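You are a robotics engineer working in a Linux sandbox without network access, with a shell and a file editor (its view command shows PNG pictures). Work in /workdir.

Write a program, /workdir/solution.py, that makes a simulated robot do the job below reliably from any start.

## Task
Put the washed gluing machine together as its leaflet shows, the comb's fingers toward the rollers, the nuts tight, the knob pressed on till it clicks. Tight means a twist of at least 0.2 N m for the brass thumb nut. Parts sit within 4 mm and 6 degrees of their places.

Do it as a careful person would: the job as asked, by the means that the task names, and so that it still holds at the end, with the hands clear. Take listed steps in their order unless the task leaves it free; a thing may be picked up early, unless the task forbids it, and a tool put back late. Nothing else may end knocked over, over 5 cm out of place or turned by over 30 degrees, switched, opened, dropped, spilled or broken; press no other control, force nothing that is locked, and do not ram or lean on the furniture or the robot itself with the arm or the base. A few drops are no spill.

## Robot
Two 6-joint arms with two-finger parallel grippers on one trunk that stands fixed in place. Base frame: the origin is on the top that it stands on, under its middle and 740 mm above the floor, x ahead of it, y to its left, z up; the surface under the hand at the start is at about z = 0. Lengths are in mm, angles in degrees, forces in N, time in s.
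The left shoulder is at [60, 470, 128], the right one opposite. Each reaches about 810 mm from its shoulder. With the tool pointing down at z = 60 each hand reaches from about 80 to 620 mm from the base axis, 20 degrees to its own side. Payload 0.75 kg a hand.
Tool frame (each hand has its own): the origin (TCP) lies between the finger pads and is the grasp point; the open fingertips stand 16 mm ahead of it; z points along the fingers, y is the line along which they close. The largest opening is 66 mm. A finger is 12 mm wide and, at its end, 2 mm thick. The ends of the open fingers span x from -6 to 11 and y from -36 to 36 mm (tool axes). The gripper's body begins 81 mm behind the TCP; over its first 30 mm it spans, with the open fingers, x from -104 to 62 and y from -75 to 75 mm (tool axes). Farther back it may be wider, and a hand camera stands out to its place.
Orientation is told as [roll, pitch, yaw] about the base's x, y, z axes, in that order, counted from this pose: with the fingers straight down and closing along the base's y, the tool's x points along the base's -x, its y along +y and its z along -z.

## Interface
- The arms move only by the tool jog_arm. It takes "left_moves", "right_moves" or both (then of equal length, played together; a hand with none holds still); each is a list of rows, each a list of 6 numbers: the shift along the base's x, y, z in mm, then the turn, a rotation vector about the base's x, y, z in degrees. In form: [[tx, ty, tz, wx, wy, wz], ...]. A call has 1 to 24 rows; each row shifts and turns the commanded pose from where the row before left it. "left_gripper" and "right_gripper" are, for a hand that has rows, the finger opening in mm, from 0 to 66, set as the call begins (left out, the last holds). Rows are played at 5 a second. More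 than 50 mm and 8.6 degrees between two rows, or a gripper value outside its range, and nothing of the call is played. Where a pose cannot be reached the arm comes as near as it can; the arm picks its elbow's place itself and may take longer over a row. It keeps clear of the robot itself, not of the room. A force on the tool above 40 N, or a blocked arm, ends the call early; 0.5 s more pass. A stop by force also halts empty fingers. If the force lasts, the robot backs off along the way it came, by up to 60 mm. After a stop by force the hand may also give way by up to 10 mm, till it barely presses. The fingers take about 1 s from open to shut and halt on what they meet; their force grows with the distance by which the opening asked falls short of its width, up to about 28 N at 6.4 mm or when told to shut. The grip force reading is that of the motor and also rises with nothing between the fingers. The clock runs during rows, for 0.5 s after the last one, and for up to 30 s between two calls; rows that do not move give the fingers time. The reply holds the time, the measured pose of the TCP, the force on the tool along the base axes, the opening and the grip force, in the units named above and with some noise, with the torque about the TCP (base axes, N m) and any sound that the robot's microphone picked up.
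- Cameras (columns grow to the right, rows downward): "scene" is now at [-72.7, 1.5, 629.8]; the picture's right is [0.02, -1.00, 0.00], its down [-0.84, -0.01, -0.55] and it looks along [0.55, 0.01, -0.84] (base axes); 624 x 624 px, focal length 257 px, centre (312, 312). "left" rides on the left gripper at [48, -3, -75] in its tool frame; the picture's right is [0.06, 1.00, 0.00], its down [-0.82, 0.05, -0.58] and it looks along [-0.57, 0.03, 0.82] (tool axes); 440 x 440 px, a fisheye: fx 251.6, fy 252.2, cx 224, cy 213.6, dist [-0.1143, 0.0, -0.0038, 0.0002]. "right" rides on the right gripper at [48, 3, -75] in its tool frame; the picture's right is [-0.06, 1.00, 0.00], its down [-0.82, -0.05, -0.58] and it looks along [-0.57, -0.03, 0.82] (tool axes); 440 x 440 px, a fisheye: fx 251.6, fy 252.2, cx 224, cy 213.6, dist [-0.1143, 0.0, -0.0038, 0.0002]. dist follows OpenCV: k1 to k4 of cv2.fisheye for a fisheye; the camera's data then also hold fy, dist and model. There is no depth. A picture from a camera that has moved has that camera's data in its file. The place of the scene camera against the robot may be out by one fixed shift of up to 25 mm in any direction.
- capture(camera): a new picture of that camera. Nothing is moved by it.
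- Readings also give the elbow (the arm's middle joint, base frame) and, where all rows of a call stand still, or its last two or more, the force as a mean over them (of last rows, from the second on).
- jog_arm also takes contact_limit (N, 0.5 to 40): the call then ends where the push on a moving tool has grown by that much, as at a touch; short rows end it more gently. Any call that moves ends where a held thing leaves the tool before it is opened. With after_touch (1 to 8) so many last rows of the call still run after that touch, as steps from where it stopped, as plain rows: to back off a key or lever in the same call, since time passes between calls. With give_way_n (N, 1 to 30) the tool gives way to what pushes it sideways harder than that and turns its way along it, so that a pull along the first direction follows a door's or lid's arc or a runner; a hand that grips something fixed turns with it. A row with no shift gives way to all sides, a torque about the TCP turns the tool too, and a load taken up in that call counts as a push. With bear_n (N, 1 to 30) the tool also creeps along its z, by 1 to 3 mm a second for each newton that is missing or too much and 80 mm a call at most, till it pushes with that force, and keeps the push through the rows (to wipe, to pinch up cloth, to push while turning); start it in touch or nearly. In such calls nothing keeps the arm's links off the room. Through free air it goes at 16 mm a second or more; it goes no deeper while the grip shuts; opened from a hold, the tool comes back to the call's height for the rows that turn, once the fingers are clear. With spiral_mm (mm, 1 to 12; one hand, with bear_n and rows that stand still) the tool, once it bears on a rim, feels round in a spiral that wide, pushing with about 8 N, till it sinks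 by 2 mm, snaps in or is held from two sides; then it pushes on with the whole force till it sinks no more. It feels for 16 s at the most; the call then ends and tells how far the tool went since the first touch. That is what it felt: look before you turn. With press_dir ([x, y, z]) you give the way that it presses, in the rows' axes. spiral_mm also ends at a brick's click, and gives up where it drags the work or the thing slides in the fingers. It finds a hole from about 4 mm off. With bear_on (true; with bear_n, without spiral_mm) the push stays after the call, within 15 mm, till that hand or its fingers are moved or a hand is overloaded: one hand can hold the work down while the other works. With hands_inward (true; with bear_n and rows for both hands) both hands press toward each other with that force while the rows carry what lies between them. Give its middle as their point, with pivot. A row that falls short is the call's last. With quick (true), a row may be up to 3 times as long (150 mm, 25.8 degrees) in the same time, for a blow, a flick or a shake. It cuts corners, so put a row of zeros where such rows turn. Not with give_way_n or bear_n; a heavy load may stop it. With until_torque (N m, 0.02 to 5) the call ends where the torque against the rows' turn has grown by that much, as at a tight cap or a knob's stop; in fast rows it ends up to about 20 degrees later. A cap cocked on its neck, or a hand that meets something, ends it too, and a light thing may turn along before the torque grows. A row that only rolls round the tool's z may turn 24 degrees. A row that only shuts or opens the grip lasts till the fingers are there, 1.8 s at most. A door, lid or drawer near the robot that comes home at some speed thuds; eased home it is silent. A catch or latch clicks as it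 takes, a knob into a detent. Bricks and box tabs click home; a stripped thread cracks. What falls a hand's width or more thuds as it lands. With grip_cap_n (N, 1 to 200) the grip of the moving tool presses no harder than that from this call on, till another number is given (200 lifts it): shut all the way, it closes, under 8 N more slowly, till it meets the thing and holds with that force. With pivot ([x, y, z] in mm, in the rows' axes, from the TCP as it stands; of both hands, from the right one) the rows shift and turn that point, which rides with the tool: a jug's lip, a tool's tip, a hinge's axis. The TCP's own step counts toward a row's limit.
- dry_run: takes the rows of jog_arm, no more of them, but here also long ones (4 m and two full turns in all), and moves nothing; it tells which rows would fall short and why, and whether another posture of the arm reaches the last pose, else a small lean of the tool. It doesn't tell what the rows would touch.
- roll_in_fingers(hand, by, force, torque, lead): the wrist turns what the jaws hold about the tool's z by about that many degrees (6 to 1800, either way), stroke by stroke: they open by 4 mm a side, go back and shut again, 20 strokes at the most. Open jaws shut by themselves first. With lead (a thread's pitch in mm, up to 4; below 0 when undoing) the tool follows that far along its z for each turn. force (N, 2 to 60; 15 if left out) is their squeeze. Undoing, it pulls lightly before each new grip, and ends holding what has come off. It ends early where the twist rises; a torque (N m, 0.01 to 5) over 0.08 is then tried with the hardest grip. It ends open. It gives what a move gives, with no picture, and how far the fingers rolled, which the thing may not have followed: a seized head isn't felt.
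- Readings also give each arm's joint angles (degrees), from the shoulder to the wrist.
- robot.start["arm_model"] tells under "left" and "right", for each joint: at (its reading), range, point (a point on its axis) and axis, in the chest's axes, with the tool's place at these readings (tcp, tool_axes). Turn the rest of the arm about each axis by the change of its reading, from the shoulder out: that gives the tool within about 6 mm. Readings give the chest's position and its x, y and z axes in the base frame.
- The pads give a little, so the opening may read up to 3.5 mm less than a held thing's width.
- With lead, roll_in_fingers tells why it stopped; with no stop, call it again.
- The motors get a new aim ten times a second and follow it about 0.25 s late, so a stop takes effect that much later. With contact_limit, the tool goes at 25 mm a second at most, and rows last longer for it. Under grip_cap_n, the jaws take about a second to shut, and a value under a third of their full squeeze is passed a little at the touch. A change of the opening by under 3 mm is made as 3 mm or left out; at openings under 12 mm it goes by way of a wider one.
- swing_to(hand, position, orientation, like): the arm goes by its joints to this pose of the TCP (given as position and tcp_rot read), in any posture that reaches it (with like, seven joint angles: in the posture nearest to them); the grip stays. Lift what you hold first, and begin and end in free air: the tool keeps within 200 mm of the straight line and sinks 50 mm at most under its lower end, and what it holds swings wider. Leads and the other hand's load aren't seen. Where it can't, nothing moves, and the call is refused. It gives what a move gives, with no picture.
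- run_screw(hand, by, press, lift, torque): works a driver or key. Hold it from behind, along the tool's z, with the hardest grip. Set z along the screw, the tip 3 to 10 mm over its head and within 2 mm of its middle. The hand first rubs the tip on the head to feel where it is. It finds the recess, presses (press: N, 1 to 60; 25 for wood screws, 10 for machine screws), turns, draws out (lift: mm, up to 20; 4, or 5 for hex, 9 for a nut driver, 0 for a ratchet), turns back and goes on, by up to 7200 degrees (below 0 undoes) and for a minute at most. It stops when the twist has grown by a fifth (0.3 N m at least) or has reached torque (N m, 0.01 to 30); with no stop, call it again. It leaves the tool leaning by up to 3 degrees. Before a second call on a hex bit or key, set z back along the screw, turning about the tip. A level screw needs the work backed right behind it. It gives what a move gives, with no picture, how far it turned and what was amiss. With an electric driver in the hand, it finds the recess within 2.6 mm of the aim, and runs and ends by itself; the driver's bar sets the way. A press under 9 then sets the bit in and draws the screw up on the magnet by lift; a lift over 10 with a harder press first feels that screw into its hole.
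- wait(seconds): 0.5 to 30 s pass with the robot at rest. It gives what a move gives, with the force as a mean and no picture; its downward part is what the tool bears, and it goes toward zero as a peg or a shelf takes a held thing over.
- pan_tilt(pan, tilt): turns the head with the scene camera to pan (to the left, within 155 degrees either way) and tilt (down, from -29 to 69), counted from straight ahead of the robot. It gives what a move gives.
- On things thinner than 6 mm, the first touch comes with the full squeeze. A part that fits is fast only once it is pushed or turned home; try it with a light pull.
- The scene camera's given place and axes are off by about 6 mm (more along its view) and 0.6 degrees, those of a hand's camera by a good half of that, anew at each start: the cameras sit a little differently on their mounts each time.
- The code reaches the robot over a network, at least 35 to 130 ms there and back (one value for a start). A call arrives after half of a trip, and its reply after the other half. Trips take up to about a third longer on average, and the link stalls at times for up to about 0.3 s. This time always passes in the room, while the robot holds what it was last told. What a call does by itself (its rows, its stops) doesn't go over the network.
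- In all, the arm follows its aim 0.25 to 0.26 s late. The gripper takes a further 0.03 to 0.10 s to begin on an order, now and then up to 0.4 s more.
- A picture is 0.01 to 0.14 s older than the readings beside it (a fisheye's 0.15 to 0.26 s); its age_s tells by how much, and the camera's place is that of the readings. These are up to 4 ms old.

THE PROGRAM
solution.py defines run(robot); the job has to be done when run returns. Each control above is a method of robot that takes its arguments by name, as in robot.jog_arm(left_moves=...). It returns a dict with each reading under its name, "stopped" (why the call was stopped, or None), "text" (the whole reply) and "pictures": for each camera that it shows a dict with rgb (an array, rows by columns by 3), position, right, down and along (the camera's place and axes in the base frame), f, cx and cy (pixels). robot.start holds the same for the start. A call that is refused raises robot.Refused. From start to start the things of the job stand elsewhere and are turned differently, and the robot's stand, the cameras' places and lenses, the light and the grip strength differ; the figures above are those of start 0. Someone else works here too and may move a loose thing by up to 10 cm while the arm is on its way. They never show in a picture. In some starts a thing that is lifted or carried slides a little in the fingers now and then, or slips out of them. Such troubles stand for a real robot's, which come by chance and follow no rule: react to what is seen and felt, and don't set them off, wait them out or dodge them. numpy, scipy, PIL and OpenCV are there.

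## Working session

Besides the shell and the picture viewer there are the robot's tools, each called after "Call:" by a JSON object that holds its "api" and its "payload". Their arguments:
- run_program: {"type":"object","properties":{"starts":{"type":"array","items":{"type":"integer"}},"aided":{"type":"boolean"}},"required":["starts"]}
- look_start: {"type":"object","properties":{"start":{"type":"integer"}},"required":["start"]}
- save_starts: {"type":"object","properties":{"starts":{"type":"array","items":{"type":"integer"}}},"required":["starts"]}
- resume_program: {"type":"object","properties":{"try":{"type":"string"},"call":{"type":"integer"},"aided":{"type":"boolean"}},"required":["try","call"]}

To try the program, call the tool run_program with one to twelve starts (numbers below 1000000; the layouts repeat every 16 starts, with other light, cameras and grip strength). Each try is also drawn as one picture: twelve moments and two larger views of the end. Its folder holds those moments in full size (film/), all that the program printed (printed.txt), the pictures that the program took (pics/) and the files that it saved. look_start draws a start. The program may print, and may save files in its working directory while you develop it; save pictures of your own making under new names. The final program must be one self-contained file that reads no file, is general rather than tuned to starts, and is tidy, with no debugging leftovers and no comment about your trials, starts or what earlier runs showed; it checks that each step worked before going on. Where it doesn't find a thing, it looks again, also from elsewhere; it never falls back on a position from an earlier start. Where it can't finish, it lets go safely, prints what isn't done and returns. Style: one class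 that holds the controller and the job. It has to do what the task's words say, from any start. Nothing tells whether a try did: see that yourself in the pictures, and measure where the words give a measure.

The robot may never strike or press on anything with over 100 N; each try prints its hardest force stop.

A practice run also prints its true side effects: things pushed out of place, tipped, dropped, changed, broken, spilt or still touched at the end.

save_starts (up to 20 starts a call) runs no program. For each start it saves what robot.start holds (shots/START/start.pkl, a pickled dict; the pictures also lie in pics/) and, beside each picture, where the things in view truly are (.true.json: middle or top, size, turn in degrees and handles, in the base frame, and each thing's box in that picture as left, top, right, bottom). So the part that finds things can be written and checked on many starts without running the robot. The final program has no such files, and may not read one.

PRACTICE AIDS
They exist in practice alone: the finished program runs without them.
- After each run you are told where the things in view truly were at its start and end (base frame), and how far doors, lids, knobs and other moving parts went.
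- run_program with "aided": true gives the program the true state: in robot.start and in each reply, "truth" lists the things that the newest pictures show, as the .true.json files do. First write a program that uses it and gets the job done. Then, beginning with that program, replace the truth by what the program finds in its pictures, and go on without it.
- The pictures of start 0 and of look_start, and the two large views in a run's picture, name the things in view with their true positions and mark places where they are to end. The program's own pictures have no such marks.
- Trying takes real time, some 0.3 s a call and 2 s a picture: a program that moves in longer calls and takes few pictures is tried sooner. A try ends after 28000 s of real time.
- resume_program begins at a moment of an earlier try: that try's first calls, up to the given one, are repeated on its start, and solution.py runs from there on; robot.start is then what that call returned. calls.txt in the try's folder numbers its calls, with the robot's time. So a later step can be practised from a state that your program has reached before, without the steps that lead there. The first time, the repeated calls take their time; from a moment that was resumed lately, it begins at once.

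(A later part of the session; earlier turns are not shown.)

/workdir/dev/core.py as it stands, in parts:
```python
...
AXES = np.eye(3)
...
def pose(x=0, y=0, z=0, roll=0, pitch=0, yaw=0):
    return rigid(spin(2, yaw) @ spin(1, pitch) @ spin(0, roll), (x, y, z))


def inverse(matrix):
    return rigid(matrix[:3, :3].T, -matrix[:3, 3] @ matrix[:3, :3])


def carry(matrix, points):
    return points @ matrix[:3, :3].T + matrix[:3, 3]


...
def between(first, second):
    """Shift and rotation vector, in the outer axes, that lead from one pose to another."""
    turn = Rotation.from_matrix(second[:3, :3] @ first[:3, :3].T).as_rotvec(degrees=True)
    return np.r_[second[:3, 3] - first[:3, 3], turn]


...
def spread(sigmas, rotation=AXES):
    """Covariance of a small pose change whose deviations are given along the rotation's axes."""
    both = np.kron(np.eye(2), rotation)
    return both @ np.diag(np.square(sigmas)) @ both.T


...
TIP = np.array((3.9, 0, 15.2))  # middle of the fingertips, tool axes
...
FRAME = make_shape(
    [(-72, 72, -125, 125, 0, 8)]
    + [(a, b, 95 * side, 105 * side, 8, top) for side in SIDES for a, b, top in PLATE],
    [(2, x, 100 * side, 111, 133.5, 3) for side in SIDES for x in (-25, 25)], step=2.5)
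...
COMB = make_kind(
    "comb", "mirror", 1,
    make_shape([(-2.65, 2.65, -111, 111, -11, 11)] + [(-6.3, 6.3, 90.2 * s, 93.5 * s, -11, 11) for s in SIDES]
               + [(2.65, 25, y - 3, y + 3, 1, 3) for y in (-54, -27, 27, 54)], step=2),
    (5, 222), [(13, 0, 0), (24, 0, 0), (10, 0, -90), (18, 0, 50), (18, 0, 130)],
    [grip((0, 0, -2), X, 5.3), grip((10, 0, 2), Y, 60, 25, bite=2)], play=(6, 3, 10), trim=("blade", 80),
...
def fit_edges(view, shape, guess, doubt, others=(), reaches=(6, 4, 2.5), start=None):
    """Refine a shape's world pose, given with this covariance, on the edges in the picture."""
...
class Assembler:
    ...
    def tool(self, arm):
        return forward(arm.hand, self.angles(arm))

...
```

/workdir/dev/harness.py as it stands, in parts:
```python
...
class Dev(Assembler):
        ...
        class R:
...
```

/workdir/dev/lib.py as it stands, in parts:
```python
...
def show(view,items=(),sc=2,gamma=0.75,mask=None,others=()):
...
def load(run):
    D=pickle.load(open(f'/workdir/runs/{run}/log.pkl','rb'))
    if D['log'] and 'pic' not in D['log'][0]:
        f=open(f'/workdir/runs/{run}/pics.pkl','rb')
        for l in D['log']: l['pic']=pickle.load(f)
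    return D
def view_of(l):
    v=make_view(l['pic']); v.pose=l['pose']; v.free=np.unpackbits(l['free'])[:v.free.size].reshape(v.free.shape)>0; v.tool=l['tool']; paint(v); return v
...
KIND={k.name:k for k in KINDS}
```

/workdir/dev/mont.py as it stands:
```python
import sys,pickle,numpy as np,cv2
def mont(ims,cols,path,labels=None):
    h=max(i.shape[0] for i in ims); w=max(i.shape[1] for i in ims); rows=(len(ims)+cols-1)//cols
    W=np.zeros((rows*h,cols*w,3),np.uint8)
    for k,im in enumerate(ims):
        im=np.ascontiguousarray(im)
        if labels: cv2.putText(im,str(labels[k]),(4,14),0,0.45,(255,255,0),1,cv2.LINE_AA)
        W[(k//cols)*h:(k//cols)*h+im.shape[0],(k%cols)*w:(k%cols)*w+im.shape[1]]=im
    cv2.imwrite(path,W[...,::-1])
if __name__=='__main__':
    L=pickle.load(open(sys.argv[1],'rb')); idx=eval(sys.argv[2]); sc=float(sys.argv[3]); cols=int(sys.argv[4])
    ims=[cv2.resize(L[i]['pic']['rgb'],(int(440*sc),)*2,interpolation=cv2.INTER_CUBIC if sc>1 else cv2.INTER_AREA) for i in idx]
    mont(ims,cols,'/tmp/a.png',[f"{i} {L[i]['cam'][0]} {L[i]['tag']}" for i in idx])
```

```bash
cd /workdir; sed -n 1,250p src/60_handle.py
```

```text
    # ------------------------------------------------------------------ taking and leaving parts

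    def refit(self, view, kind, place):
        """The exact pose of a part that should lie here."""
        fit = fit_edges(view, kind.shape, place, rest_doubt(kind, place, 3, 4), self.standing())
        self.note('refit', fit.score, between(place, fit.pose))
        if fit.score < 0.4:
            raise Setback(f"the {kind.name} does not lie where it was seen")
        return nearest(kind, fit.pose, place)

    def forget(self, kind, point):
        self.loose = [part for part in self.loose if part.kind is not kind or norm(part.pose[:3, 3] - point) > 20]

    def give_up_on(self, part):
        """Drop a sighting that led nowhere, so that the part is looked for anew."""
        self.focus = part.pose[:3, 3]
        self.failures.append(self.focus)
        self.forget(part.kind, self.focus)

    def grab(self, arm, kind, place):
        """With the open hand near a part, close in on it by sight, grip it and lift it."""
        grasp = arm.hold.grasp
        goal = righted(kind, place) @ inverse(grasp)
        self.glide(arm, backed(goal, 20))
        for _ in range(3):
            self.line_up(arm, backed(goal, 16), TIP, -goal[:3, 2], 0.9)
            place = self.refit(self.look(arm), kind, place)
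            goal = righted(kind, place) @ inverse(grasp)
            if norm(np.cross(carry(goal, TIP) - carry(self.tool(arm), TIP), goal[:3, 2])) < 1.4:
                break
        for least in (0, 1.5):
            depth = between(self.tool(arm), goal)[:3] @ goal[:3, 2]
            if depth > least:
                self.shift(arm, depth * goal[:3, 2])
        found = inverse(self.tool(arm)) @ goal @ grasp
        self.note('miss', between(found, grasp))
        self.fingers(arm, 0)
        self.note('gap', self.gap(arm), self.reading[arm.hand + '_grasp_force'])
        if not arm.width - 4.5 < self.gap(arm) < arm.width + 2:
            raise Setback(f"the fingers did not close on the {kind.name}")
        self.forget(kind, place[:3, 3])
        arm.held, arm.grasp = kind, pose(found[0, 3] - grasp[0, 3], 0, found[2, 3] - grasp[2, 3]) @ grasp
        self.shift(arm, 60 * Z, 8)
        if not self.watch(arm):
            raise Setback(f"the {kind.name} is not seen in the fingers")
        return place

    def take(self, part, plan):
        """Pick a part up as planned, after a close look at where it lies now."""
        kind, planned = part.kind, nearest(part.kind, part.pose, plan.pick @ plan.hold.grasp)
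        arm = next(arm for arm in self.arms if arm.hand == plan.hand)
        self.worker, self.focus = arm, part.pose[:3, 3]
        arm.hold, arm.width, arm.origin = plan.hold, plan.hold.width, planned
        try:
            self.travel(arm, backed(plan.pick, 50), min(arm.width + plan.spare, 66))
            view = self.look(arm)
            places = [nearest(kind, fit.pose @ pose(yaw=yaw), planned) for fit in self.scan(view, self.focus, 70)
                      if fit.kind is kind for yaw in (0, 180 * (kind is KNOB))]
            self.note('scan', [between(planned, p) for p in places[::2]])
            place = next((place for place in places if gap_between(kind, planned, place) < 16), planned)
            arm.origin = self.grab(arm, kind, self.refit(view, kind, place))
        except Setback:
            plan.hold.cost += 2
            self.give_up_on(part)
            raise
        return arm

    def watch(self, arm):
        """Look, and find how the part sits in the fingers.  Gives whether it is seen there."""
        view = self.look(arm)
        before = arm.grasp  #dev
        arm.grasp, fit = fit_held(view, arm.held, arm.grasp, arm.width, self.standing())
        self.note('hold %.2f %d' % (fit.score, fit.length), between(before, arm.grasp), 'frame %.2f %d' % (view.fit.score, view.fit.length))
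        return fit.score > 0.35

    def carried(self, arm):
        return self.tool(arm) @ arm.grasp

    def let_go(self, arm, spare=6, height=45, aside=0):
        """Open the fingers a little and draw them off upward; wider still, lest they drag a light part up."""
        self.fingers(arm, arm.width + spare)
        arm.held = None
        self.shift(arm, 6 * Z + aside)
        self.shift(arm, (height - 6) * Z, 8, gap=arm.width + max(spare, 14 * (arm.width < 28)))

    def set_down(self, arm, place):
        """Leave the part on the table, to be taken anew."""
        kind = arm.held
        self.travel(arm, lifted(place, 45) @ inverse(arm.grasp))
        self.watch(arm)
        self.glide(arm, lifted(place, 12) @ inverse(arm.grasp))
        self.shift(arm, Z * (place[2, 3] - self.carried(arm)[2, 3] - 3), 3)
        self.note('set', between(place, self.carried(arm)))
        self.focus = np.r_[self.carried(arm)[:2, 3], place[2, 3]]
        self.let_go(arm)
        self.loose.append(Record(kind=kind, pose=rigid(place[:3, :3], self.focus), quality=1.1, shown=1, scale=1))
        self.scan(self.look(arm), self.focus, 70)

    def candidates(self, kind):
        """The most trustworthy sightings of a kind, as many as there are such parts still to fit."""
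        def distrust(part):
            return 0.3 * sum(norm(part.pose[:3, 3] - point) < 20 for point in self.failures) - part.quality

        left = kind.count - sum(step.kind is kind for step in self.fitted)
        return sorted((part for part in self.loose if part.kind is kind), key=distrust)[:left]

    def choose(self, kind, goal):
        """The part of a kind that is best brought to a goal, and the plan for its first move."""
        parts = self.candidates(kind)
        for spare in (12, 6):
            starts = [make_site(kind, righted(kind, part.pose), spare, self.terrain(part)) for part in parts]
            for planner, enough in ((plan_move, DETOUR + 10), (plan_route, np.inf), (plan_shunt, np.inf)):
                plans = [planner(start, goal) for start in starts]
                for part, plan in sorted(zip(parts, plans), key=lambda pair: pair[1].cost):
                    if plan.cost < enough:
                        plan.spare = spare
                        return part, plan
        for part in parts:
            self.give_up_on(part)
        raise Setback(f"no {kind.name} is seen within reach")

    def fetch(self, step):
        """Get the part for a step into a hand in a hold that suits its seat.  Gives the arm."""
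        kind = step.kind
        for _ in range(5):
            if kind is KNOB:
                self.find_bore()
            heights = (np.array((step.gate + 10, step.hover)) - step.room) * step.back[2]
            goal = make_site(kind, lifted(self.machine() @ step.seat, step.room), 5, self.terrain(), step.lean, heights)
            part, plan = self.choose(kind, goal)
            self.note('PLAN', kind.name, plan.hand, plan.cost, plan.end is goal, part.pose[:3, 3], 'tool z', plan.pick[:3, 2], 'x', plan.pick[:3, 0])
            arm = self.take(part, plan)
            if plan.end is goal:
                arm.seat = nearest(kind, step.seat, inverse(self.machine()) @ plan.place)
                return arm
            self.set_down(arm, plan.place)
        raise Setback(f"the {kind.name} cannot be got into a good hold")

    # ------------------------------------------------------------------ putting parts in

    def shortfall(self, step, place):
        """By how much the highest corner of a part in this pose stands off its seat."""
        place, cloud = inverse(self.machine()) @ place, step.kind.cloud
        return ((carry(place, cloud) - carry(nearest(step.kind, step.seat, place), cloud)) @ step.back).max()

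    def over(self, arm, step, height, offset=0):
        """The tool's pose with the part this far short of its seat."""
        place = moved(arm.seat, np.r_[height * step.back + offset, 0, 0, 0])
        return self.machine() @ place @ inverse(arm.grasp)

    def check_hold(self, arm):
        if norm(between(arm.hold.grasp, arm.grasp)[3:]) > 13:
            raise Setback(f"the {arm.held.name} has swung round in the fingers")

    def approach(self, arm, step):
        """Carry the part to a little short of its gate."""
        self.check_hold(arm)
        self.focus = (self.machine() @ step.seat)[:3, 3]
        self.travel(arm, self.over(arm, step, step.hover))
        self.watch(arm)
        self.check_hold(arm)
        self.glide(arm, self.over(arm, step, step.gate + 9))
        self.watch(arm)

    def peck(self, arm, step, offset):
        """Line the part up just short of its gates and try it.  Gives whether it passed."""
        self.check_hold(arm)
        foot = carry(arm.grasp, (step.kind.cloud @ arm.seat[2, :3]).min() * arm.seat[2, :3])
        self.line_up(arm, self.over(arm, step, step.gate + 4.5, offset), foot, Z)
        way = np.zeros(3)
        for gate in step.gates:
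            goal = self.over(arm, step, max(gate - 8, -3))
            stroke = (carry(goal, foot) - carry(self.tool(arm), foot)) * Z
            self.shift(arm, stroke, 3.5)
            way -= stroke
            for rubbed in (False, True):
                self.watch(arm)
                self.note('PECK', rubbed, offset, between(self.machine() @ arm.seat, self.carried(arm)), 'short', self.shortfall(step, self.carried(arm)) - gate, self.reading[arm.hand + '_contact_force'])
                if self.shortfall(step, self.carried(arm)) < gate - step.past:
                    break
                if rubbed or not step.rub:
                    self.shift(arm, way, 8)
                    return False
                self.rub(arm)
        return True

    def rub(self, arm):
        """Work the hand to and fro, so that a part that has caught on an edge slides off it."""
        out = unit((self.tool(arm)[:3, 3] - SHOULDERS[arm.hand]) * (1, 1, 0))
        self.trace(arm, np.outer((3, 6, 7, 4, 1, -2, -5, -7, -7, -4, -1, 2, 5, 6, 3, 0), out)
                   + np.outer((2, 4, 5, 5, 5, 4, 2, 0, -2, -4, -5, -5, -4, -2, 0, 0), np.cross(Z, out)))

    def insert(self, arm, step):
        """Get the part past its gates, by trying it at spots round where it is seen to go."""
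        for k in range(14):
            if self.peck(arm, step, 0.55 * math.sqrt(max(k - 1, 0)) * spin(2, 137.5 * k) @ Y):
                return
        raise Setback(f"the {step.kind.name} does not go in")

    def lower(self, arm, step):
        """Bring the part home from its gate."""
        for attempt in range(4):
            short = self.shortfall(step, self.carried(arm)) - step.drop
            if short < step.slack + min(attempt, 2):
                return
            if attempt < 2:
                self.shift(arm, -Z * (short + (0 if step.drop else 2)), 6)
            elif attempt == 2:
                self.rub(arm)
            self.watch(arm)
            self.note('LOW', between(self.machine() @ arm.seat, self.carried(arm)), 'short', self.shortfall(step, self.carried(arm)), self.reading[arm.hand + '_contact_force'])
        raise Setback(f"the {step.kind.name} does not go home")

    def put_in(self, arm, step):
        """Leave a part in its seat."""
        self.insert(arm, step)
        self.lower(arm, step)
        if step.nudge.any():
            self.shift(arm, step.nudge)
        self.let_go(arm, aside=-0.7 * step.nudge)

    def mount(self, arm, step):
        """Bring the held part to its seat.  If it leaves the hand there, it counts as on until it is looked at."""
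        self.approach(arm, step)
        try:
            (self.start_nut if step.kind is NUT else self.start_knob if step.kind is KNOB else self.put_in)(arm, step)
        finally:
            self.fitted += [step] * (arm.held is None)

    def locate(self, step, good):
        """The pose of the last part, from up to three sides until it looks good.  It may not be there at all."""
        arm, found = self.worker, None
        stances = [None] * (max(step.kind.plan) < 100) + [(210, 0, -15), (170, 60, -25), (170, -60, -25)]
        for stance in stances[:3]:
            view = self.look_at(arm, (self.machine() @ step.seat)[:3, 3], *stance) if stance else self.look(arm)
            place = self.machine() @ arm.seat
            if view and (seen := fit_seated(view, step, place, self.standing()[:-1])) is not None:
                found = seen
                self.note('CHECK', between(place, seen), self.shortfall(step, seen))
                if good(seen):
                    break
        if found is None:
            self.fitted.pop()
            self.fallen.add(step.kind.name)
            raise Setback(f"the {step.kind.name} is not seen in its place")
        return found

    def inspect(self, step):
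        """See that the last part sits well in its place; if not, take it out and put it in again."""
```

```bash
cd /workdir; sed -n 250,490p src/60_handle.py; cat dev/harness.py dev/e_job.py dev/build.sh dev/ed.py
```

```text
        """See that the last part sits well in its place; if not, take it out and put it in again."""
        def good(place):
            miss = between(self.machine() @ arm.seat, place)
            return norm(miss[:2]) < 3.5 and norm(miss[3:]) < 5 and -4 < self.shortfall(step, place) < 4

        arm = self.worker
        if good(found := self.locate(step, good)):
            return
        self.fitted.pop()
        try:
            self.travel(arm, backed(found @ inverse(arm.hold.grasp), 50), min(arm.width + 8, 66))
            self.grab(arm, step.kind, self.refit(self.look(arm), step.kind, found))
        finally:
            self.fitted += [step] * (arm.held is None)
        self.mount(arm, step)
        raise Setback(f"the {step.kind.name} sat badly and was put in anew")

    # ------------------------------------------------------------------ the nuts

    def wrist_twist(self, arm):
        """The torque that the last joint works against, clockwise from above."""
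        return -forward(arm.hand, self.motors(arm))[:3, 2] @ self.reading[arm.hand + "_moment"]

    def stroke(self, arm):
        """Turn a nut on quickly, as far as the wrist goes.  Gives whether it turned freely."""
        self.roll(arm, STROKE, until_torque=0.15, halts=("torque", "left the tool"))
        return not self.reading["stopped"]

    def draw_up(self, arm, enough):
        """Turn a nut on in small steps.  Gives the highest twist that lasted for two of them."""
        twists, peak = [self.wrist_twist(arm)], 0
        while arm.aim[5] < STROKE + 8 and len(twists) < 16 and peak < enough:
            self.roll(arm, arm.aim[5] + 5, halts=("left the tool",))
            twists.append(self.wrist_twist(arm))
            peak = max(peak, np.mean(twists[-2:]))
        self.note('TWIST', enough, np.array(twists))
        return peak

    def start_nut(self, arm, step):
        """Put a nut on its stud and turn it into the thread."""
        self.insert(arm, step)
        arm.held = None
        self.stroke(arm)
        self.let_go(arm, 16, 18)

    def regrip(self, arm, step):
        """Turn the wrist back above a nut, and take it anew, well clear of the cap bar."""
        def grip():
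            upright = (pose(yaw=heading_of(self.tool(arm))) @ DOWN)[:3, :3]
            return rigid(upright, (self.machine() @ step.seat)[:3, 3] + 0.5 * Z - upright @ NUT_PAD)

        if gap_between(NUT, self.tool(arm), lifted(grip(), 18)) > 18:
            self.travel(arm, lifted(grip(), 50), arm.width + 16)
            self.look(arm)
            self.glide(arm, lifted(grip(), 20))
        self.roll(arm, -STROKE)
        self.look(arm)
        goal = grip()
        self.line_up(arm, lifted(goal, 8), NUT_PAD, Z, 1)
        self.shift(arm, Z * (goal[2, 3] - self.tool(arm)[2, 3]))
        self.fingers(arm, 0)
        if self.gap(arm) < 12:
            self.fitted.pop()
            self.fallen.add(NUT.name)
        if not arm.width - 4.5 < self.gap(arm) < arm.width + 2:
            raise Setback("the nut is not on its stud")

    def tighten(self, step):
        """Run a nut down in quick strokes until it resists, then draw it up slowly, measuring the twist."""
        arm, idle, twists = self.worker, [0.1], [0]
        for _ in range(18):
            self.regrip(arm, step)
            if twists[-1] < TIGHT / 2 and self.stroke(arm):
                idle.append(self.wrist_twist(arm))
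            else:
                friction = np.median(idle)
                self.note('IDLE', len(idle), friction)
                twists.append(self.draw_up(arm, friction + 1.45 * TIGHT) - friction)
            self.let_go(arm, 16, 18)
            if max(twists) > max(1.55 - 0.15 * sum(np.array(twists) > TIGHT), 1.05) * TIGHT:
                return self.shift(arm, 30 * Z, 8)
        raise Setback("the nut does not come tight")

    # ------------------------------------------------------------------ the knob

    def find_bore(self):
        """Look at an end of the knob, whose outline doesn't tell which of them has the bore."""
        for part in self.candidates(KNOB):
            self.focus = part.pose[:3, 3]
            for arm, side in itertools.product(self.by_distance(self.focus), SIDES):
                view = self.look_at(arm, self.focus, 150, heading_of(part.pose) + 90 * side, -20)
                fits = [fit for fit in self.scan(view, self.focus, 70) if fit.kind is KNOB] if view else []
                if view and not fits:
                    break
                if fits and (end := bored_end(view, fits[0].pose)):
                    fits[0].pose = fits[0].pose @ pose(yaw=90 - 90 * end)
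                    self.loose = [other for other in self.loose if other.kind is not KNOB] + fits[:1]
                    self.note('BORE', end, fits[0].pose[:3, 1])
                    return
            self.give_up_on(part)
        raise Setback("the knob's bore is not seen")

    def start_knob(self, arm, step):
        """Set the knob against the shaft's end and feel round for the bore."""
        self.clicked = False
        for k in range(5):
            self.check_hold(arm)
            offset = spin(1, 90 * k) @ Z * 1.5 * (k > 0)
            self.line_up(arm, self.over(arm, step, step.gate + 3, offset), carry(arm.grasp, 14 * Y), step.back)
            self.play(arm, [arm.aim] * 3, halts=("",), bear_n=12, spiral_mm=4, press_dir=(-step.back).tolist())
            self.anchor(arm)
            self.watch(arm)
            miss = between(self.machine() @ arm.seat, self.carried(arm))[:3]
            self.note('FEEL', miss)
            if miss @ step.back < step.gate - 5 and norm(np.cross(miss, step.back)) < 4:
                return self.let_go(arm)
            self.shift(arm, step.back * (step.gate + 12 - miss @ step.back))
            self.watch(arm)
        raise Setback("the knob does not go on the shaft")

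    def press_home(self, step):
        """Push on the knob's face with the shut fingertips, harder and harder until it clicks."""
        self.locate(step, lambda place: True)
        if self.clicked:
            return
        corner, face = np.array((8.7, 0, TIP[2])), (self.machine() @ step.seat)[:3, 3] + 14 * step.back
        site, options = Record(terrain=self.terrain(), heights=(0, 0), twist=200), []
        for arm, lean, yaw in itertools.product(self.arms, (60, 50, 40, 30), (0, 15, -15)):
            turn = (pose(roll=lean, yaw=yaw) @ pose(yaw=-90) @ DOWN)[:3, :3]
            tool = rigid(turn, face + 14 * step.back - turn @ corner)
            options.append((stance_cost(arm.hand, tool, 0, site) - 1.1 * lean_cost(tool) + abs(yaw) / 5, arm, tool))
        cost, arm, tool = min(options, key=lambda option: option[0])
        if cost == np.inf:
            raise Setback("there is no room to press the knob")
        self.note('PRESS', arm.hand, tool[:3, 2], cost)
        self.travel(arm, moved(tool, np.r_[15 * step.back, 0, 0, 0]), 20)
        self.look(arm)
        self.fingers(arm, 0)
        self.line_up(arm, tool, corner, step.back, 1)
        self.shift(arm, -17 * step.back, 4)
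        touch = arm.aim
        for force in (8, 14, 19, 24, 28, 32):
            aim = touch + giving(arm.hand, self.motors(arm), corner, -force * step.back)
            self.play(arm, list(np.linspace(arm.aim, aim, 5)[1:]) + [aim] * 2)
            self.note('push', force, self.reading[arm.hand + '_contact_force'], carry(self.tool(arm), corner) - face, self.clicked)
            if self.clicked:
                break
        self.play(arm, list(np.linspace(arm.aim, touch, 8)[1:]))
        self.shift(arm, 30 * step.back, 8)
        if not self.clicked:
            raise Setback("the knob does not click")

    # ------------------------------------------------------------------ the job

    def missing(self):
        return [kind for kind in KINDS if sum(part.kind is kind for part in self.loose + self.fitted) < kind.count]

    def search(self, kind):
        """Look for a part that is missing: where the work was, round that place, then all over the table."""
        for k in range(7):
            if kind not in self.missing():
                return
            point = (self.focus + spin(2, 150 * k) @ X * (110 * (k > 0))) * (1, 1, 0)
            for arm in self.by_distance(point):
                if view := self.look_at(arm, point, 260, 40 * (k % 3 - 1) * (k > 0)):
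                    self.scan(view, point, 160)
                    break
        self.fallen.add(kind.name)
        self.survey(240, 60 * len(self.failures) % 180 - 60, self.missing())

    def free_hands(self):
        """After a setback: put back what a hand still holds, and draw the hands off the work."""
        for arm in self.arms:
            if arm.held:
                if arm.held is KNOB:
                    self.shift(arm, -20 * Y)
                lowest = carry(self.carried(arm), arm.held.cloud)[:, 2].min()
                self.shift(arm, Z * np.clip(150 - lowest, 0, 150), 10)
                self.watch(arm)
                home = make_site(arm.held, arm.origin, 6, self.terrain())
                self.set_down(arm, plan_return(arm.hand, arm.held, arm.grasp, arm.width + 6, home))
            elif not arm.parked:
                self.fingers(arm, np.clip(self.gap(arm) + 6, arm.width + 6, 66))
                self.shift(arm, -30 * self.tool(arm)[:3, 2], 8)

    def persist(self, action, kind=None):
        """Try an action until it works, clearing up and looking again after a setback.  Gives whether it did."""
        for attempt in range(6):
            try:
                if attempt:
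                    self.free_hands()
                if attempt and kind:
                    self.search(kind)
                action()
                return True
            except (Setback, ValueError, IndexError, cv2.error) as setback:
                print(f"Setback: {setback}.")
                self.note('SETBACK', setback, self.where(setback))
        return False

    def do(self, number):
        """One step of the leaflet: put the part on, unless it is on already, and make sure of it."""
        step = STEPS[number]
        if len(self.fitted) == number:
            self.mount(self.fetch(step), step)
        (self.tighten if step.kind is NUT else self.press_home if step.kind is KNOB else self.inspect)(step)

    def unload(self):
        """The last resort for a part that cannot be put back: lower it to what is beneath, and let go."""
        for arm in self.arms:
            if arm.held:
                lowest = carry(self.carried(arm), arm.held.cloud)[:, 2].min()
                self.shift(arm, -Z * min(lowest, 115), contact_limit=10, halts=("",))
                self.let_go(arm)

    def withdraw(self):
        for arm in sorted(self.arms, key=lambda arm: arm is not self.worker):
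            self.park(arm)

    def assemble(self):
        """The whole job.  Gives the numbers of the steps that are not done."""
        undone = list(range(len(STEPS)))
        if not self.persist(self.get_bearings):
            return undone
        for number, step in enumerate(STEPS):
            if self.persist(functools.partial(self.do, number), step.kind):
                undone.remove(number)
            elif not self.persist(self.free_hands) or len(self.fitted) == number:
                break
        with contextlib.suppress(Setback):
            self.unload()
        self.persist(self.withdraw)
        return undone


def run(robot):
    undone = Assembler(robot).assemble()
    for number in undone:
        print(f"Not done: step {number + 1}, the {STEPS[number].kind.name}.")
    if not undone:
        print("The gluing machine is put together.")

# ======================= dev harness =======================
import pickle, time, os, sys, re
np.set_printoptions(precision=2,suppress=True,linewidth=170,floatmode='fixed')
cv2.setNumThreads(0)
def guarded(robot,body):
    import traceback
    a=Dev(robot)
    try: body(a)
    except Exception as e:
        a.say('EXC',repr(e)[:300],[f'{f.name}:{f.lineno}' for f in traceback.extract_tb(e.__traceback__)][2:])
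    finally: a.save()
class Dev(Assembler):
    def __init__(s,robot):
        s.log=[]; s.tag=''; s.t0=time.process_time(); s.w0=time.time()
        class R:
            start=robot.start; n=0; Refused=robot.Refused
            def __getattr__(r,name):
                f=getattr(robot,name)
                def g(**kw):
                    out=f(**kw); r.n+=1
                    if name=='capture': s.last=out; s.pic=out['pictures'][kw['camera']]
                    return out
                return g
        r=R()
        if 'left_position' not in r.start or 'left' not in r.start.get('pictures',{}) or 'scene' not in r.start['pictures']:
            r.start=dict(robot.wait(seconds=0.5)); r.start['pictures']={h:robot.capture(camera=h)['pictures'][h] for h in ('left','right')}; r.n=3
        super().__init__(r)
    def say(s,*a): print(f'[{s.robot.n} {s.reading["time_s"]:.0f}s cpu{time.process_time()-s.t0:.0f}]',*a,flush=True)
    def look(s,arm,*a,**k):
        v=super().look(arm,*a,**k)
        with open('pics.pkl','ab') as f: pickle.dump(s.pic,f)
        s.log.append(dict(pose=v.pose,free=np.packbits(v.free),hand=arm.hand,tool=v.tool,gap=s.gap(arm),motors=v.motors,machine=s.machine(),tag=s.tag,n=s.robot.n,
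            things=[(t.kind.name,t.pose.copy()) for t in s.loose],fitted=[(t.kind.name,t.seat) for t in s.fitted],held=(arm.held.name,arm.grasp.copy()) if arm.held else None,fit=(v.fit.score,v.fit.length)))
        if s.verbose: s.say('look',len(s.log)-1,arm.hand,'frame %.2f %d'%(v.fit.score,v.fit.length),'trim',arm.trim)
        return v
    verbose=False
    def scan(s,v,c,r,*a):
        F=super().scan(v,c,r,*a); s.log[-1].update(centre=c,radius=r,found=[(f.kind.name,f.pose.copy(),f.quality) for f in F]); return F
    def census(s): return ' '.join('%s%s(%.0f,%.0f,%.1f)'%(t.kind.name[:3],'v' if t.pose[2,2]<-.5 else '',*t.pose[:2,3],t.quality) for t in sorted(s.loose,key=lambda t:t.kind.name))
    def count(s): return ' '.join('%s:%d'%(k.name[:4],n) for k in KINDS for n in [sum(t.kind is k for t in s.loose)] if n!=k.count) or 'complete'
    def save(s): pickle.dump(dict(log=s.log,errors=s.errors,doubt=s.doubt,bare=np.packbits(s.bare),pale=np.packbits(s.pale),seen=np.packbits(s.seen),clutter=np.packbits(s.clutter),loose=[(t.kind.name,t.pose,t.quality,t.scale,t.shown) for t in s.loose],mounts=[getattr(a,'mount',None) for a in s.arms]),open('log.pkl','wb'))
    quiet=False
    def note(s,*a):
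        with open('notes.txt','a') as f: print(f'[{s.robot.n} {s.reading["time_s"]:.0f}s L{len(s.log)-1}]',*[round(float(x),2) if isinstance(x,(float,np.floating)) else x for x in a],file=f)
    STATE=('errors','doubt','loose','fitted','seen','bare','pale','clutter','arms','failures','fallen','focus')
    def dump(s,path):
        class P(pickle.Pickler):
            def persistent_id(p,o): return o.name if any(o is k for k in KINDS) else next((i for i,t in enumerate(STEPS) if t is o),None)
        for t in s.loose: t.mask=None
        d={k:getattr(s,k) for k in s.STATE}; d['worker']=s.worker.hand if s.worker else None
        for k in ('seen','bare','pale','clutter'): d[k]=np.packbits(d[k])
        with open(path,'wb') as f: P(f).dump(d)
    def restore(s,path,arms=False):
        class U(pickle.Unpickler):
            def persistent_load(p,n): return STEPS[n] if isinstance(n,int) else next(k for k in KINDS if k.name==n)
        d=U(open(path,'rb')).load()
        for k in ('seen','bare','pale','clutter'): d[k]=np.unpackbits(d[k])[:MAP_SIZE[0]*MAP_SIZE[1]].reshape(MAP_SIZE)>0
        for new,old in zip(s.arms,d.pop('arms')):
            for k in (old.__dict__ if arms else ('mount','mat','given')): setattr(new,k,getattr(old,k))
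        s.__dict__.update(d); s.worker=next((a for a in s.arms if getattr(a,'hand',0)==d.get('worker')),None); s.walls=wall_distance(s.pale&~s.bare|~s.seen,s.bare,s.machine())
    def prepare(s):
        S=os.getcwd().split('start')[-1]; path=f'/workdir/cache/{S}.pkl'
        if os.path.exists(path): s.restore(path)
        else:
            s.get_bearings(); s.survey(); s.dump(path)
    def watch(s,arm,*a):
        v=super().watch(arm,*a); s.log[-1]['grasp']=arm.grasp; return v
    def where(s,e):
        import traceback
        return ' '.join(f'{f.name}:{f.lineno}' for f in traceback.extract_tb(e.__traceback__)[2:])
    def get_bearings(s):
        if s.walls is not None and s.loose: return
        S=os.getcwd().split('start')[-1]; path=f'/workdir/cache/{S}.pkl'
        if s.cached and os.path.exists(path): s.restore(path)
        else: super().get_bearings(); s.dump(path)
        s.say(s.count(),s.machine()[:2,3].round()); s.note('CENSUS',s.census())
    cached=False
    def do(s,k):
        s.tag=STEPS[k].kind.name; s.note('=====',k,s.tag)
        super().do(k); s.dump(f'ck{k+1}.pkl'); s.note('DONE',k+1,'call',s.robot.n,'wall',int(time.time()-s.w0))
    def persist(s,action,kind=None):
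        if getattr(action,'args',None) and action.args[0]<s.first: return True
        if getattr(action,'args',None) and action.args[0]>=s.last_step: return True
        return super().persist(action,kind)
    first=0; last_step=99
def body(a):
    undone=a.assemble()
    import resource
    a.say('undone',undone,'wall',int(time.time()-a.w0),'MB',resource.getrusage(resource.RUSAGE_SELF).ru_maxrss//1000)
def run(robot): guarded(robot,body)
#!/bin/bash
# build.sh exp.py : solution.py = sources + dev harness + experiment ; no argument: the final program
cd /workdir
if [ -z "$1" ]; then cat src/[0-9]*.py | grep -vE '^\s*self\.note\(|#dev$' > solution.py; else cat src/[0-9]*.py dev/harness.py dev/$1 > solution.py; fi
python -c "import ast;ast.parse(open('solution.py').read())"; wc -l solution.py
def sub(name, old, new, count=1):
    import glob
    path=glob.glob(f'/workdir/src/{name}*.py')[0]
    s=open(path).read()
    assert s.count(old)>=1, (path, old[:80])
    assert count==0 or s.count(old)==1, ('ambiguous', path, old[:80])
    open(path,'w').write(s.replace(old,new))
def cut(name, start, end, new):
    """replace from the line holding start up to (not including) the line holding end"""
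    import glob
    path=glob.glob(f'/workdir/src/{name}*.py')[0]
    s=open(path).read()
    a=s.index(start); b=s.index(end,a+1) if end else len(s)
    open(path,'w').write(s[:a]+new+s[b:])
```

```bash
cd /workdir; cp -r src src_bak7; cat dev/t_comb2.py; cat dev/t_way4.py; cat dev/lib.py; cat dev/n.sh; ls runs | tail -5; ls runs/037* | head -30
```

```text
from lib import *
ims=[];lab=[]
for run,src,idx in (('037_start61',16,(61,62)),('037_start58',11,(57,58)),('037_start58',67,(67,68)),('037_start52',16,(58,59))):
    D=load(run); T=[T for n,T,q in D['log'][src]['found'] if n=='comb'][0]
    for k,i in enumerate(idx):
        l=D['log'][i]; v=view_of(l); others=[(FRAME,l['machine'])]; v.rest=np.uint8(v.tints*v.free)
        T0=T
        if k==0: T,_=slid(v,COMB,T,6,others)
        f=fit_edges(v,COMB.shape,T,rest_doubt(COMB,T,3,4,3),others); T=f.pose
        print(run,i,'%.2f'%f.score,between(T0,T),blades_shown(v,T))
        ims.append(show(v,[(COMB.shape,T)],1.6)[:500,150:550]); lab.append(f'{run[-2:]} {i}')
mont(ims,4,'/tmp/a.png',lab)
from lib import *
exec(open('/workdir/dev/harness.py').read())
a=Dev.__new__(Dev); a.arms=[Record(),Record()]; a.restore('/workdir/runs/037_start56/ck9.pkl',arms=True); a.note=lambda *x:None
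D=pickle.load(open('/workdir/runs/037_start56/log.pkl','rb'))
arm=a.arms[0]; step=STEPS[9]
heights = (np.array((step.gate + 10, step.hover)) - step.room) * step.back[2]
goal = make_site(BEARING, lifted(a.machine() @ step.seat, step.room), 5, a.terrain(), step.lean, heights)
p,pl=a.choose(BEARING,goal); print(pl.place[:3,3]); a.forget(BEARING,p.pose[:3,3])
l=D['log'][118]; arm.held=BEARING; arm.grasp=l['grasp']; a.motors=lambda arm:l['motors']; a.gap=lambda arm:18
T=a.terrain()
def parts(q):
    elbow,wrist,tool=limbs('right',q); corner=SHOULDERS['right']+300*(spin(2,q[0])@spin(1,q[1]-11.3))[:,2]
    return q.round(),corner.round(),below(T.walls,corner).round(),room('right',q,a.body(arm),T.tight,T.walls).round()
for h in (0,30,50,70,90): print(h,*parts(joints('right',lifted(a.tool(arm),h))))
g=lifted(pl.place,45)@inverse(arm.grasp); print('goal',*parts(joints('right',g)))
w=a.find_way(arm,g); print(None if w is None else [parts(q) for q in w])
print([(y,below(T.walls,np.array((0,y,0))).round()) for y in range(-560,-720,-20)])
"""dev: load the sources as one module namespace"""
import glob, sys, pickle, types
def source(): return ''.join(open(f).read() for f in sorted(glob.glob('/workdir/src/[0-9]*.py')))
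open('/workdir/dev/core.py','w').write(source())
sys.path.insert(0,'/workdir/dev')
from core import *
from mont import mont
np.set_printoptions(precision=2,suppress=True,linewidth=170,floatmode='fixed')
def show(view,items=(),sc=2,gamma=0.75,mask=None,others=()):
    rgb=view.rgb.copy()
    if mask is not None: rgb[~mask]=rgb[~mask]*0.6+np.array([0,0,70])
    im=cv2.resize((255*(rgb/255.)**gamma).clip(0,255).astype(np.uint8),None,fx=sc,fy=sc,interpolation=cv2.INTER_CUBIC)
    items=list(items)
    for k,(sh,T) in enumerate(items):
        P,_=in_sight(view,sh,T,items[:k]+items[k+1:]+list(others))
        for u,v in ((project(view,P)+.5)*sc-.5).round().astype(int):
            if 0<=v<im.shape[0]-1 and 0<=u<im.shape[1]-1: im[v:v+1+(sc>2.4),u:u+1+(sc>2.4)]=[(0,255,255),(0,0,255),(255,0,255),(255,0,0)][k%4]
    return im
def read_pose(r,h): 
    return pose(*r[h+'_position'],*r[h+'_tcp_rot'])@DOWN
def load(run):
    D=pickle.load(open(f'/workdir/runs/{run}/log.pkl','rb'))
    if D['log'] and 'pic' not in D['log'][0]:
        f=open(f'/workdir/runs/{run}/pics.pkl','rb')
        for l in D['log']: l['pic']=pickle.load(f)
    return D
def view_of(l):
    v=make_view(l['pic']); v.pose=l['pose']; v.free=np.unpackbits(l['free'])[:v.free.size].reshape(v.free.shape)>0; v.tool=l['tool']; paint(v); return v
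PAL=np.array([(0,0,160),(0,200,255),(0,130,0),(255,220,0),(170,110,50),(255,0,0),(0,0,0),(100,100,130),(240,240,240)],np.uint8)
KIND={k.name:k for k in KINDS}
#!/bin/bash
# n.sh run pattern [maxlines]: filtered notes
for d in /workdir/runs/$1*; do echo "== $(basename $d)"; grep -E "$2" $d/notes.txt | sed -E 's/^\[([0-9]+) [0-9]+s (L[-0-9]+)\]/\1 \2/; s/([0-9]\.[0-9])[0-9]/\1/g; s/ +/ /g; s/\[ /[/g; s/-0\.0/0/g; s/np.float64//g' | ${4:-head} -n ${3:-100} | cut -c1-150; done
037_start51
037_start52
037_start56
037_start58
037_start61
runs/037_start48:
calls.txt
ck1.pkl
ck10.pkl
ck11.pkl
ck12.pkl
ck13.pkl
ck14.pkl
ck15.pkl
ck16.pkl
ck17.pkl
ck18.pkl
ck2.pkl
ck3.pkl
ck4.pkl
ck5.pkl
ck6.pkl
ck7.pkl
ck8.pkl
ck9.pkl
film
film.png
log.pkl
notes.txt
pics
pics.pkl
printed.txt
solution.py

runs/037_start49:
```

```bash
cd /workdir/dev; cat t_held.py; ./n.sh 037_start58 "." 400 | sed -n '/===== 4/,$p' | head -120
```

```text
from lib import *
import time
rng=np.random.default_rng(0)
for run in sys.argv[1:]:
    D=load(run); L=D['log']; res={}
    for i,l in enumerate(L):
        if not l['held'] or 'grasp' not in l or i%2: continue
        k=KIND[l['held'][0]]; v=view_of(l); oth=[(FRAME,l['machine'])]+[(KIND[n].shape,l['machine']@T) for n,T in l['fitted']]
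        w=k.grips[0][2]
        g,f=fit_held(v,k,l['grasp'],w,oth)
        if f.length<30: continue
        if gap_between(k,g,l['grasp'])>3: print('changed',i,k.name,f.score,between(l['grasp'],g))
        for t in range(2):
            slip=pose(rng.uniform(-5,5),0,rng.uniform(-5,5),pitch=rng.uniform(-15,15)*t)
            g2,f2=fit_held(v,k,pose(*TIP)@slip@pose(*-TIP)@g,w,oth)
            g3,f3=fit_held(v,k,g2,w,oth)
            res.setdefault(k.name,[]).append([gap_between(k,nearest(k,x,g),g) for x in (g2,g3)])
    for n,r in res.items(): print(run,n,len(r),np.percentile(r,[50,75,90],axis=0).T.round(1).tolist())
160 L56 ===== 4 comb
160 L56 PLAN comb left 15.5 True [396.9 238.6 12.5] tool z [0.1 -0.4 -0.9] x [-0.3 0.8 -0.4]
163 L57 scan []
163 L57 refit 0.6 [0.0 -1.1 0.2 -0.8 0.2 -0.3]
165 L57 line_up 1 [0.0 -0.9 -0.9] [0.0 -0.1 0.2]
166 L58 refit 0.5 [0 -1.4 -0.3 -1.5 2.6 0.2]
168 L58 line_up 2 [-0.3 -0.6 -0.5] [-0.3 -0.2 0.4]
169 L59 refit 0.5 [0.2 -0.8 -0.7 -0.9 0.5 -0.1]
170 L59 miss [-1.0 0.7 -0.2 0.3 0.9 0.2]
171 L59 gap 5.2 32.6
173 L60 hold 0.5 273 [1.7 0.7 -0.7 -2.8 -0.9 1.3] frame 0.7 28
176 L61 hold 0.5 270 [0.2 0.0 -1.4 0.4 0.6 0] frame 0.7 296
178 L62 hold 0.6 230 [0.3 -0.6 -0.3 3.0 2.7 -0.9] frame 0.8 157
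183 L62 line_up 4 [-1.1 2.6 -0.7] [0.1 0.3 0.6]
185 L63 hold 0.5 188 [3.4 -0.1 -6.4 0.8 10.6 -0.1] frame 0.8 129
185 L63 PECK False [0.0 0.0 0.0] [0.6 6.8 15.8 10.1 0.1 -0.9] short 17.6 [-0.1, 12.1, 7.0]
186 L63 SETBACK the comb has swung round in the fingers do:1883 mount:1656 put_in:1646 insert:1626 peck:1597 check_hold:1583
188 L64 hold 0.6 184 [5.9 0 -3.7 -0.7 0.0 -1.2] frame 0.8 178
191 L65 hold 0.5 200 [-0.8 0.0 0 0 -1.8 0.3] frame 0.7 189
193 L65 set [0.3 -2.2 -1.2 -0.5 -0.2 -0.4]
197 L66 ===== 4 comb
197 L66 PLAN comb left 15.7 True [386.0 257.2 12.0] tool z [0.1 -0.4 -0.8] x [-0.3 0.8 -0.4]
199 L67 scan [array([10.3, -22.7, 2.7, 1.5, 1.2, 0.5])]
199 L67 refit 0.5 [0 -0.7 0.6 0.7 0.9 0.5]
201 L67 line_up 1 [-0.3 -0.9 -0.2] [0.3 0.1 0.4]
202 L68 refit 0.5 [-1.3 3.0 2.1 1.3 -0.7 -0.1]
203 L68 line_up 1 [-0.3 0.5 -0.8] [1.2 0.6 0.2]
204 L69 refit 0.5 [-1.4 2.5 2.2 1.4 -0.1 0.2]
205 L69 line_up 1 [0.2 -0.2 1.1] [2.3 1.0 0.4]
206 L70 refit 0.5 [0 0.3 -0.3 -0.2 0.0 -0.1]
207 L70 miss [-0.7 -0.8 -0.5 0.2 -2.4 0.3]
208 L70 gap 5.2 33.2
210 L71 hold 0.4 271 [-2.4 0.2 3.1 -2.2 -3.0 0.8] frame 0.7 4
213 L72 hold 0.5 294 [4.5 -0.7 -6.6 3.1 -12.2 -0.8] frame 0.7 363
213 L72 SETBACK the comb has swung round in the fingers do:1883 mount:1654 approach:1591 check_hold:1583
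215 L73 hold 0.4 358 [-0.9 1.0 4.3 -2.9 -5.7 0.3] frame 0.7 475
218 L74 hold 0.3 300 [-1.1 -0.3 1.7 1.3 -2.9 -0.2] frame 0.0 0
220 L74 set [-0.2 -1.5 2.8 0.0 -0.6 0.1]
224 L75 ===== 4 comb
224 L75 PLAN comb left 14.0 True [396.4 234.5 14.7] tool z [0.1 -0.3 -0.9] x [0.3 -0.8 0.4]
227 L76 scan []
227 L76 refit 0.0 [0.3 0.1 -1.1 0.6 -1.5 -0.6]
227 L76 SETBACK the comb does not lie where it was seen do:1883 fetch:1562 take:1491 refit:1438
229 L76 ===== 4 comb
229 L76 PLAN comb left 14.8 True [449.7 408.4 11.0] tool z [0 -0.4 -0.8] x [0 0.8 -0.4]
232 L77 scan []
232 L77 refit 0.4 [-0.7 3.1 4.7 2.4 -0.5 0.6]
235 L77 line_up 2 [-0.4 -0.3 -0.3] [-0.2 -0.2 -0.2]
236 L78 refit 0.5 [0.1 -0.1 0.1 -2.8 -1.5 -0.3]
237 L78 miss [-2.0 1.9 -0.7 -0.1 3.1 -0.3]
238 L78 gap 5.2 33.1
240 L79 hold 0.4 274 [-0.6 0.3 2.3 -2.3 -4.7 1.0] frame 0.0 0
243 L80 hold 0.5 298 [0.0 -0.8 -6.7 3.2 -9.7 -0.9] frame 0.7 280
243 L80 SETBACK the comb has swung round in the fingers do:1883 mount:1654 approach:1591 check_hold:1583
245 L81 hold 0.3 280 [-0.8 0.1 1.0 -0.7 -2.5 -0.3] frame 0.7 496
248 L82 hold 0.2 314 [0.0 0.0 0.0 0.0 0.0 0.0] frame 0.0 0
250 L82 set [1.7 -3.2 2.5 -0.5 -0.7 -0.4]
254 L83 ===== 4 comb
254 L83 PLAN comb left 53.7 False [450.9 408.1 15.9] tool z [0.0 0 -1.0] x [-1.0 0 0.0]
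256 L84 scan []
256 L84 refit 0.5 [0 -1.0 1.1 -0.6 -11.8 0.0]
260 L84 line_up 3 [-0.2 0.1 -0.6] [0.0 0.3 -0.3]
261 L85 refit 0.5 [1.4 -0.2 -3.2 -1.0 -4.0 -0.3]
262 L85 miss [-0.7 -0.9 -1.3 -0.9 -0.6 -0.8]
263 L85 gap 32.2 33.0
263 L85 SETBACK the fingers did not close on the comb do:1883 fetch:1562 take:1491 grab:1470
319 L111 ===== 4 comb
319 L111 SETBACK no comb is seen within reach do:1883 fetch:1560 choose:1550
```

```bash
cd /workdir/dev; cat v.py; python v.py 037_start58 "[60,62,63,71,72,80]" 1.3 3
```

```text
"""v.py run 'idx list' [scale cols crop]: looks with overlays"""
from lib import *
run=sys.argv[1]; D=load(run); idx=eval(sys.argv[2]); sc=float(sys.argv[3]) if len(sys.argv)>3 else 1.5; cols=int(sys.argv[4]) if len(sys.argv)>4 else 3
crop=eval(sys.argv[5]) if len(sys.argv)>5 else (0,330,0,440); plain=len(sys.argv)>6
ims=[]
for i in idx:
    l=D['log'][i]; v=view_of(l); items=[]
    if l['held']: items.append((KIND[l['held'][0]].shape,l['tool']@l.get('grasp',l['held'][1])))
    items+=[(FRAME,l['machine'])]+[(KIND[n].shape,l['machine']@T) for n,T in l.get('fitted',[])]
    items+=[(KIND[n].shape,T) for n,T,q in l.get('found',[])]
    im=show(v,[] if plain else items,sc); r0,r1,c0,c1=[int(c*sc) for c in crop]; ims.append(im[r0:r1,c0:c1])
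mont(ims,cols,'/tmp/a.png',[f"{i} {D['log'][i]['tag']}" for i in idx])
```

View /tmp/a.png

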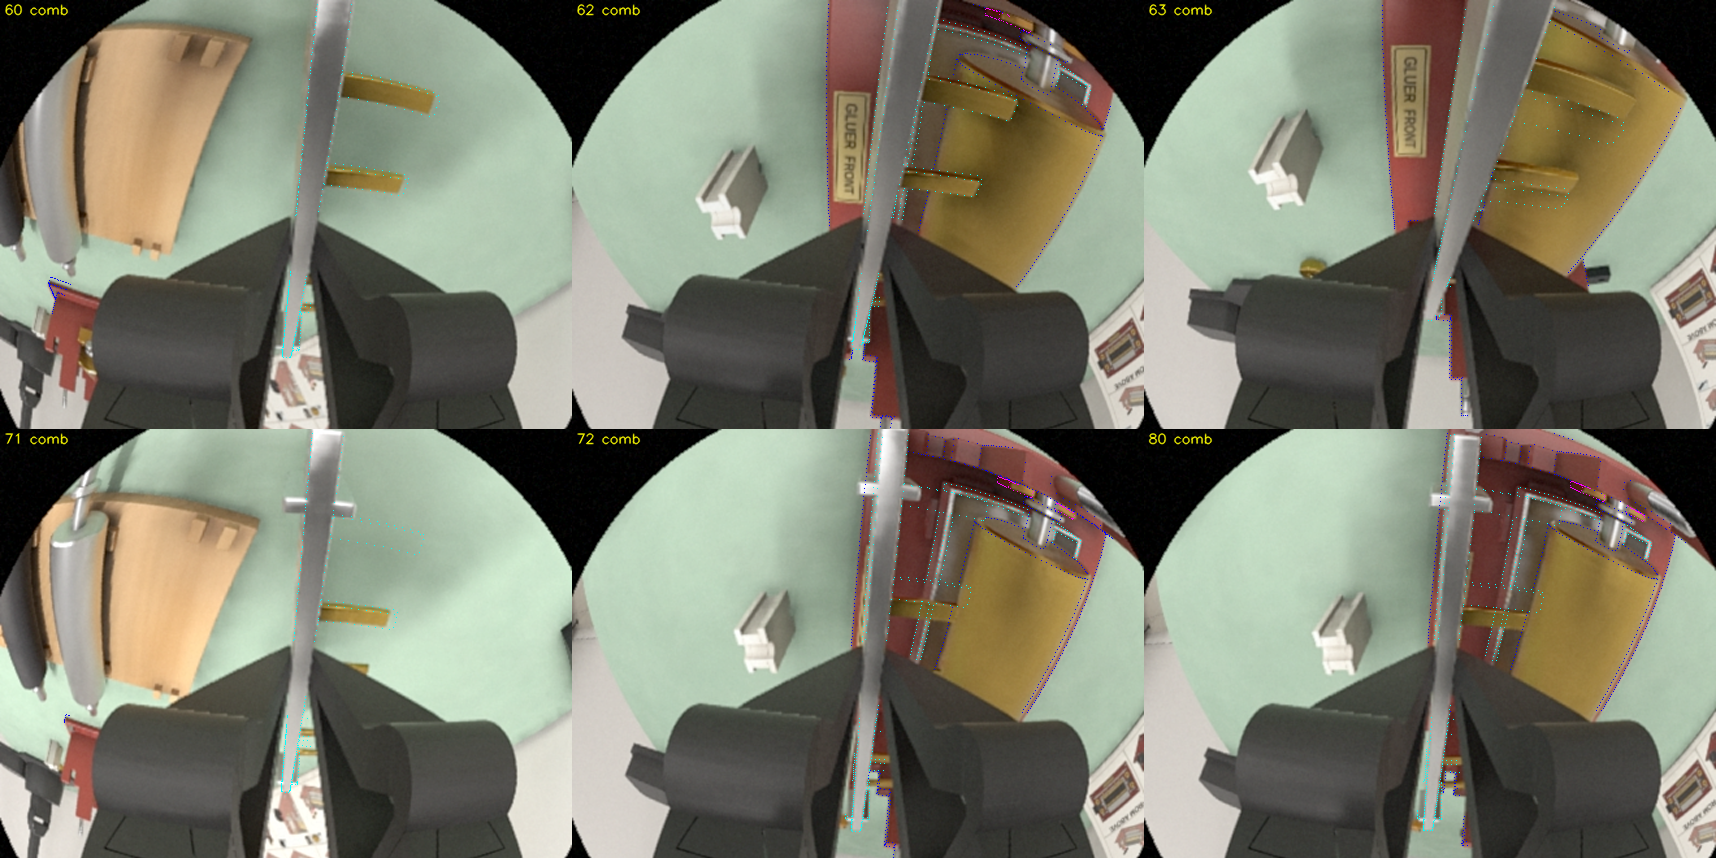

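```bash
cd /workdir/dev; cat > t_wide.py <<'E'
from lib import *
run=sys.argv[1]; D=load(run); L=D['log']; ims=[]
g0=L[int(sys.argv[2])]['grasp']
for i in eval(sys.argv[3]):
    l=L[i]; v=view_of(l); k=COMB; oth=[(FRAME,l['machine'])]+[(KIND[n].shape,l['machine']@T) for n,T in l['fitted']]
    doubt = spread((2, 0.8, 2, 4, 4, 1), v.tool[:3, :3]); R=[]
    for x,z,p in itertools.product(range(-30,31,6),range(-24,13,6),range(-24,25,6)):
        guess=v.tool@pose(*TIP)@pose(x,0,z,pitch=p)@pose(*-TIP)@g0
        lever = np.eye(6); lever[:3, 3:] = np.radians(np.cross(AXES, carry(v.tool, TIP) - guess[:3, 3]))
        f=fit_edges(v,k.shape,guess,lever@doubt@lever.T,oth,(4,2.5)); R.append((f.score,f.length,f.pose))
    R.sort(key=lambda r:-r[0])
    for s,n,T in R[:3]: print(i,'%.2f %d'%(s,n),between(g0,inverse(v.tool)@T),'machine',between(l['machine']@pose(-46,0,67),T))
    ims.append(show(v,[(k.shape,R[0][2])],1.3)[:430])
mont(ims,3,'/tmp/a.png')
E
time python t_wide.py 037_start58 62 "(62,63,64)"; sed -n 178,186p ../runs/037_start58/calls.txt | cut -c1-400
```

```text
62 0.65 168 [ 23.23  -0.00 -16.39   0.62  -1.80   0.51] machine [ 1.49 43.67 14.30  6.08  5.06 -1.95]
62 0.64 222 [-0.01 -0.01 -0.05  0.05 -0.02 -0.03] machine [ 0.87 16.06  7.64  7.88  4.78 -1.27]
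62 0.59 171 [ 17.83  -0.43 -17.07  -0.89   0.11   0.86] machine [ 1.24 38.89 16.94  8.00  3.54 -1.67]
63 0.68 36 [-18.91  -0.53 -19.28  -0.31  11.82   0.60] machine [-0.15 -6.01 38.36 11.29 -1.25 -1.01]
63 0.64 45 [-12.94  -0.29 -24.65   0.02  11.83   0.28] machine [ 0.06  1.86 40.03 11.30 -0.81 -0.89]
63 0.63 25 [ -2.58   0.50 -19.38  -1.01  23.58  -0.35] machine [ 1.05  8.19 30.31 23.03 -1.31  0.34]
64 0.53 185 [10.65 -0.11 -7.63  0.71 12.31 -1.72] machine [-12.06  18.74  62.15  19.31   3.85   1.33]
64 0.52 184 [ 12.80  -0.41 -14.38   0.71   8.28  -1.30] machine [-12.28  23.30  67.58  15.28   3.60   1.01]
64 0.52 180 [ 29.57  -0.53 -27.01   0.18   7.49  -0.93] machine [-12.64  43.62  72.88  14.50   2.95   0.92]
178 400.2 s capture
179 402.5 s jog_arm
180 404.7 s jog_arm
181 406.7 s jog_arm
182 408.7 s jog_arm
183 410.8 s jog_arm
184 412.4 s jog_arm
185 412.5 s capture
186 414.1 s jog_arm
real	0m17.104s
user	0m16.616s
sys	0m0.178s
```

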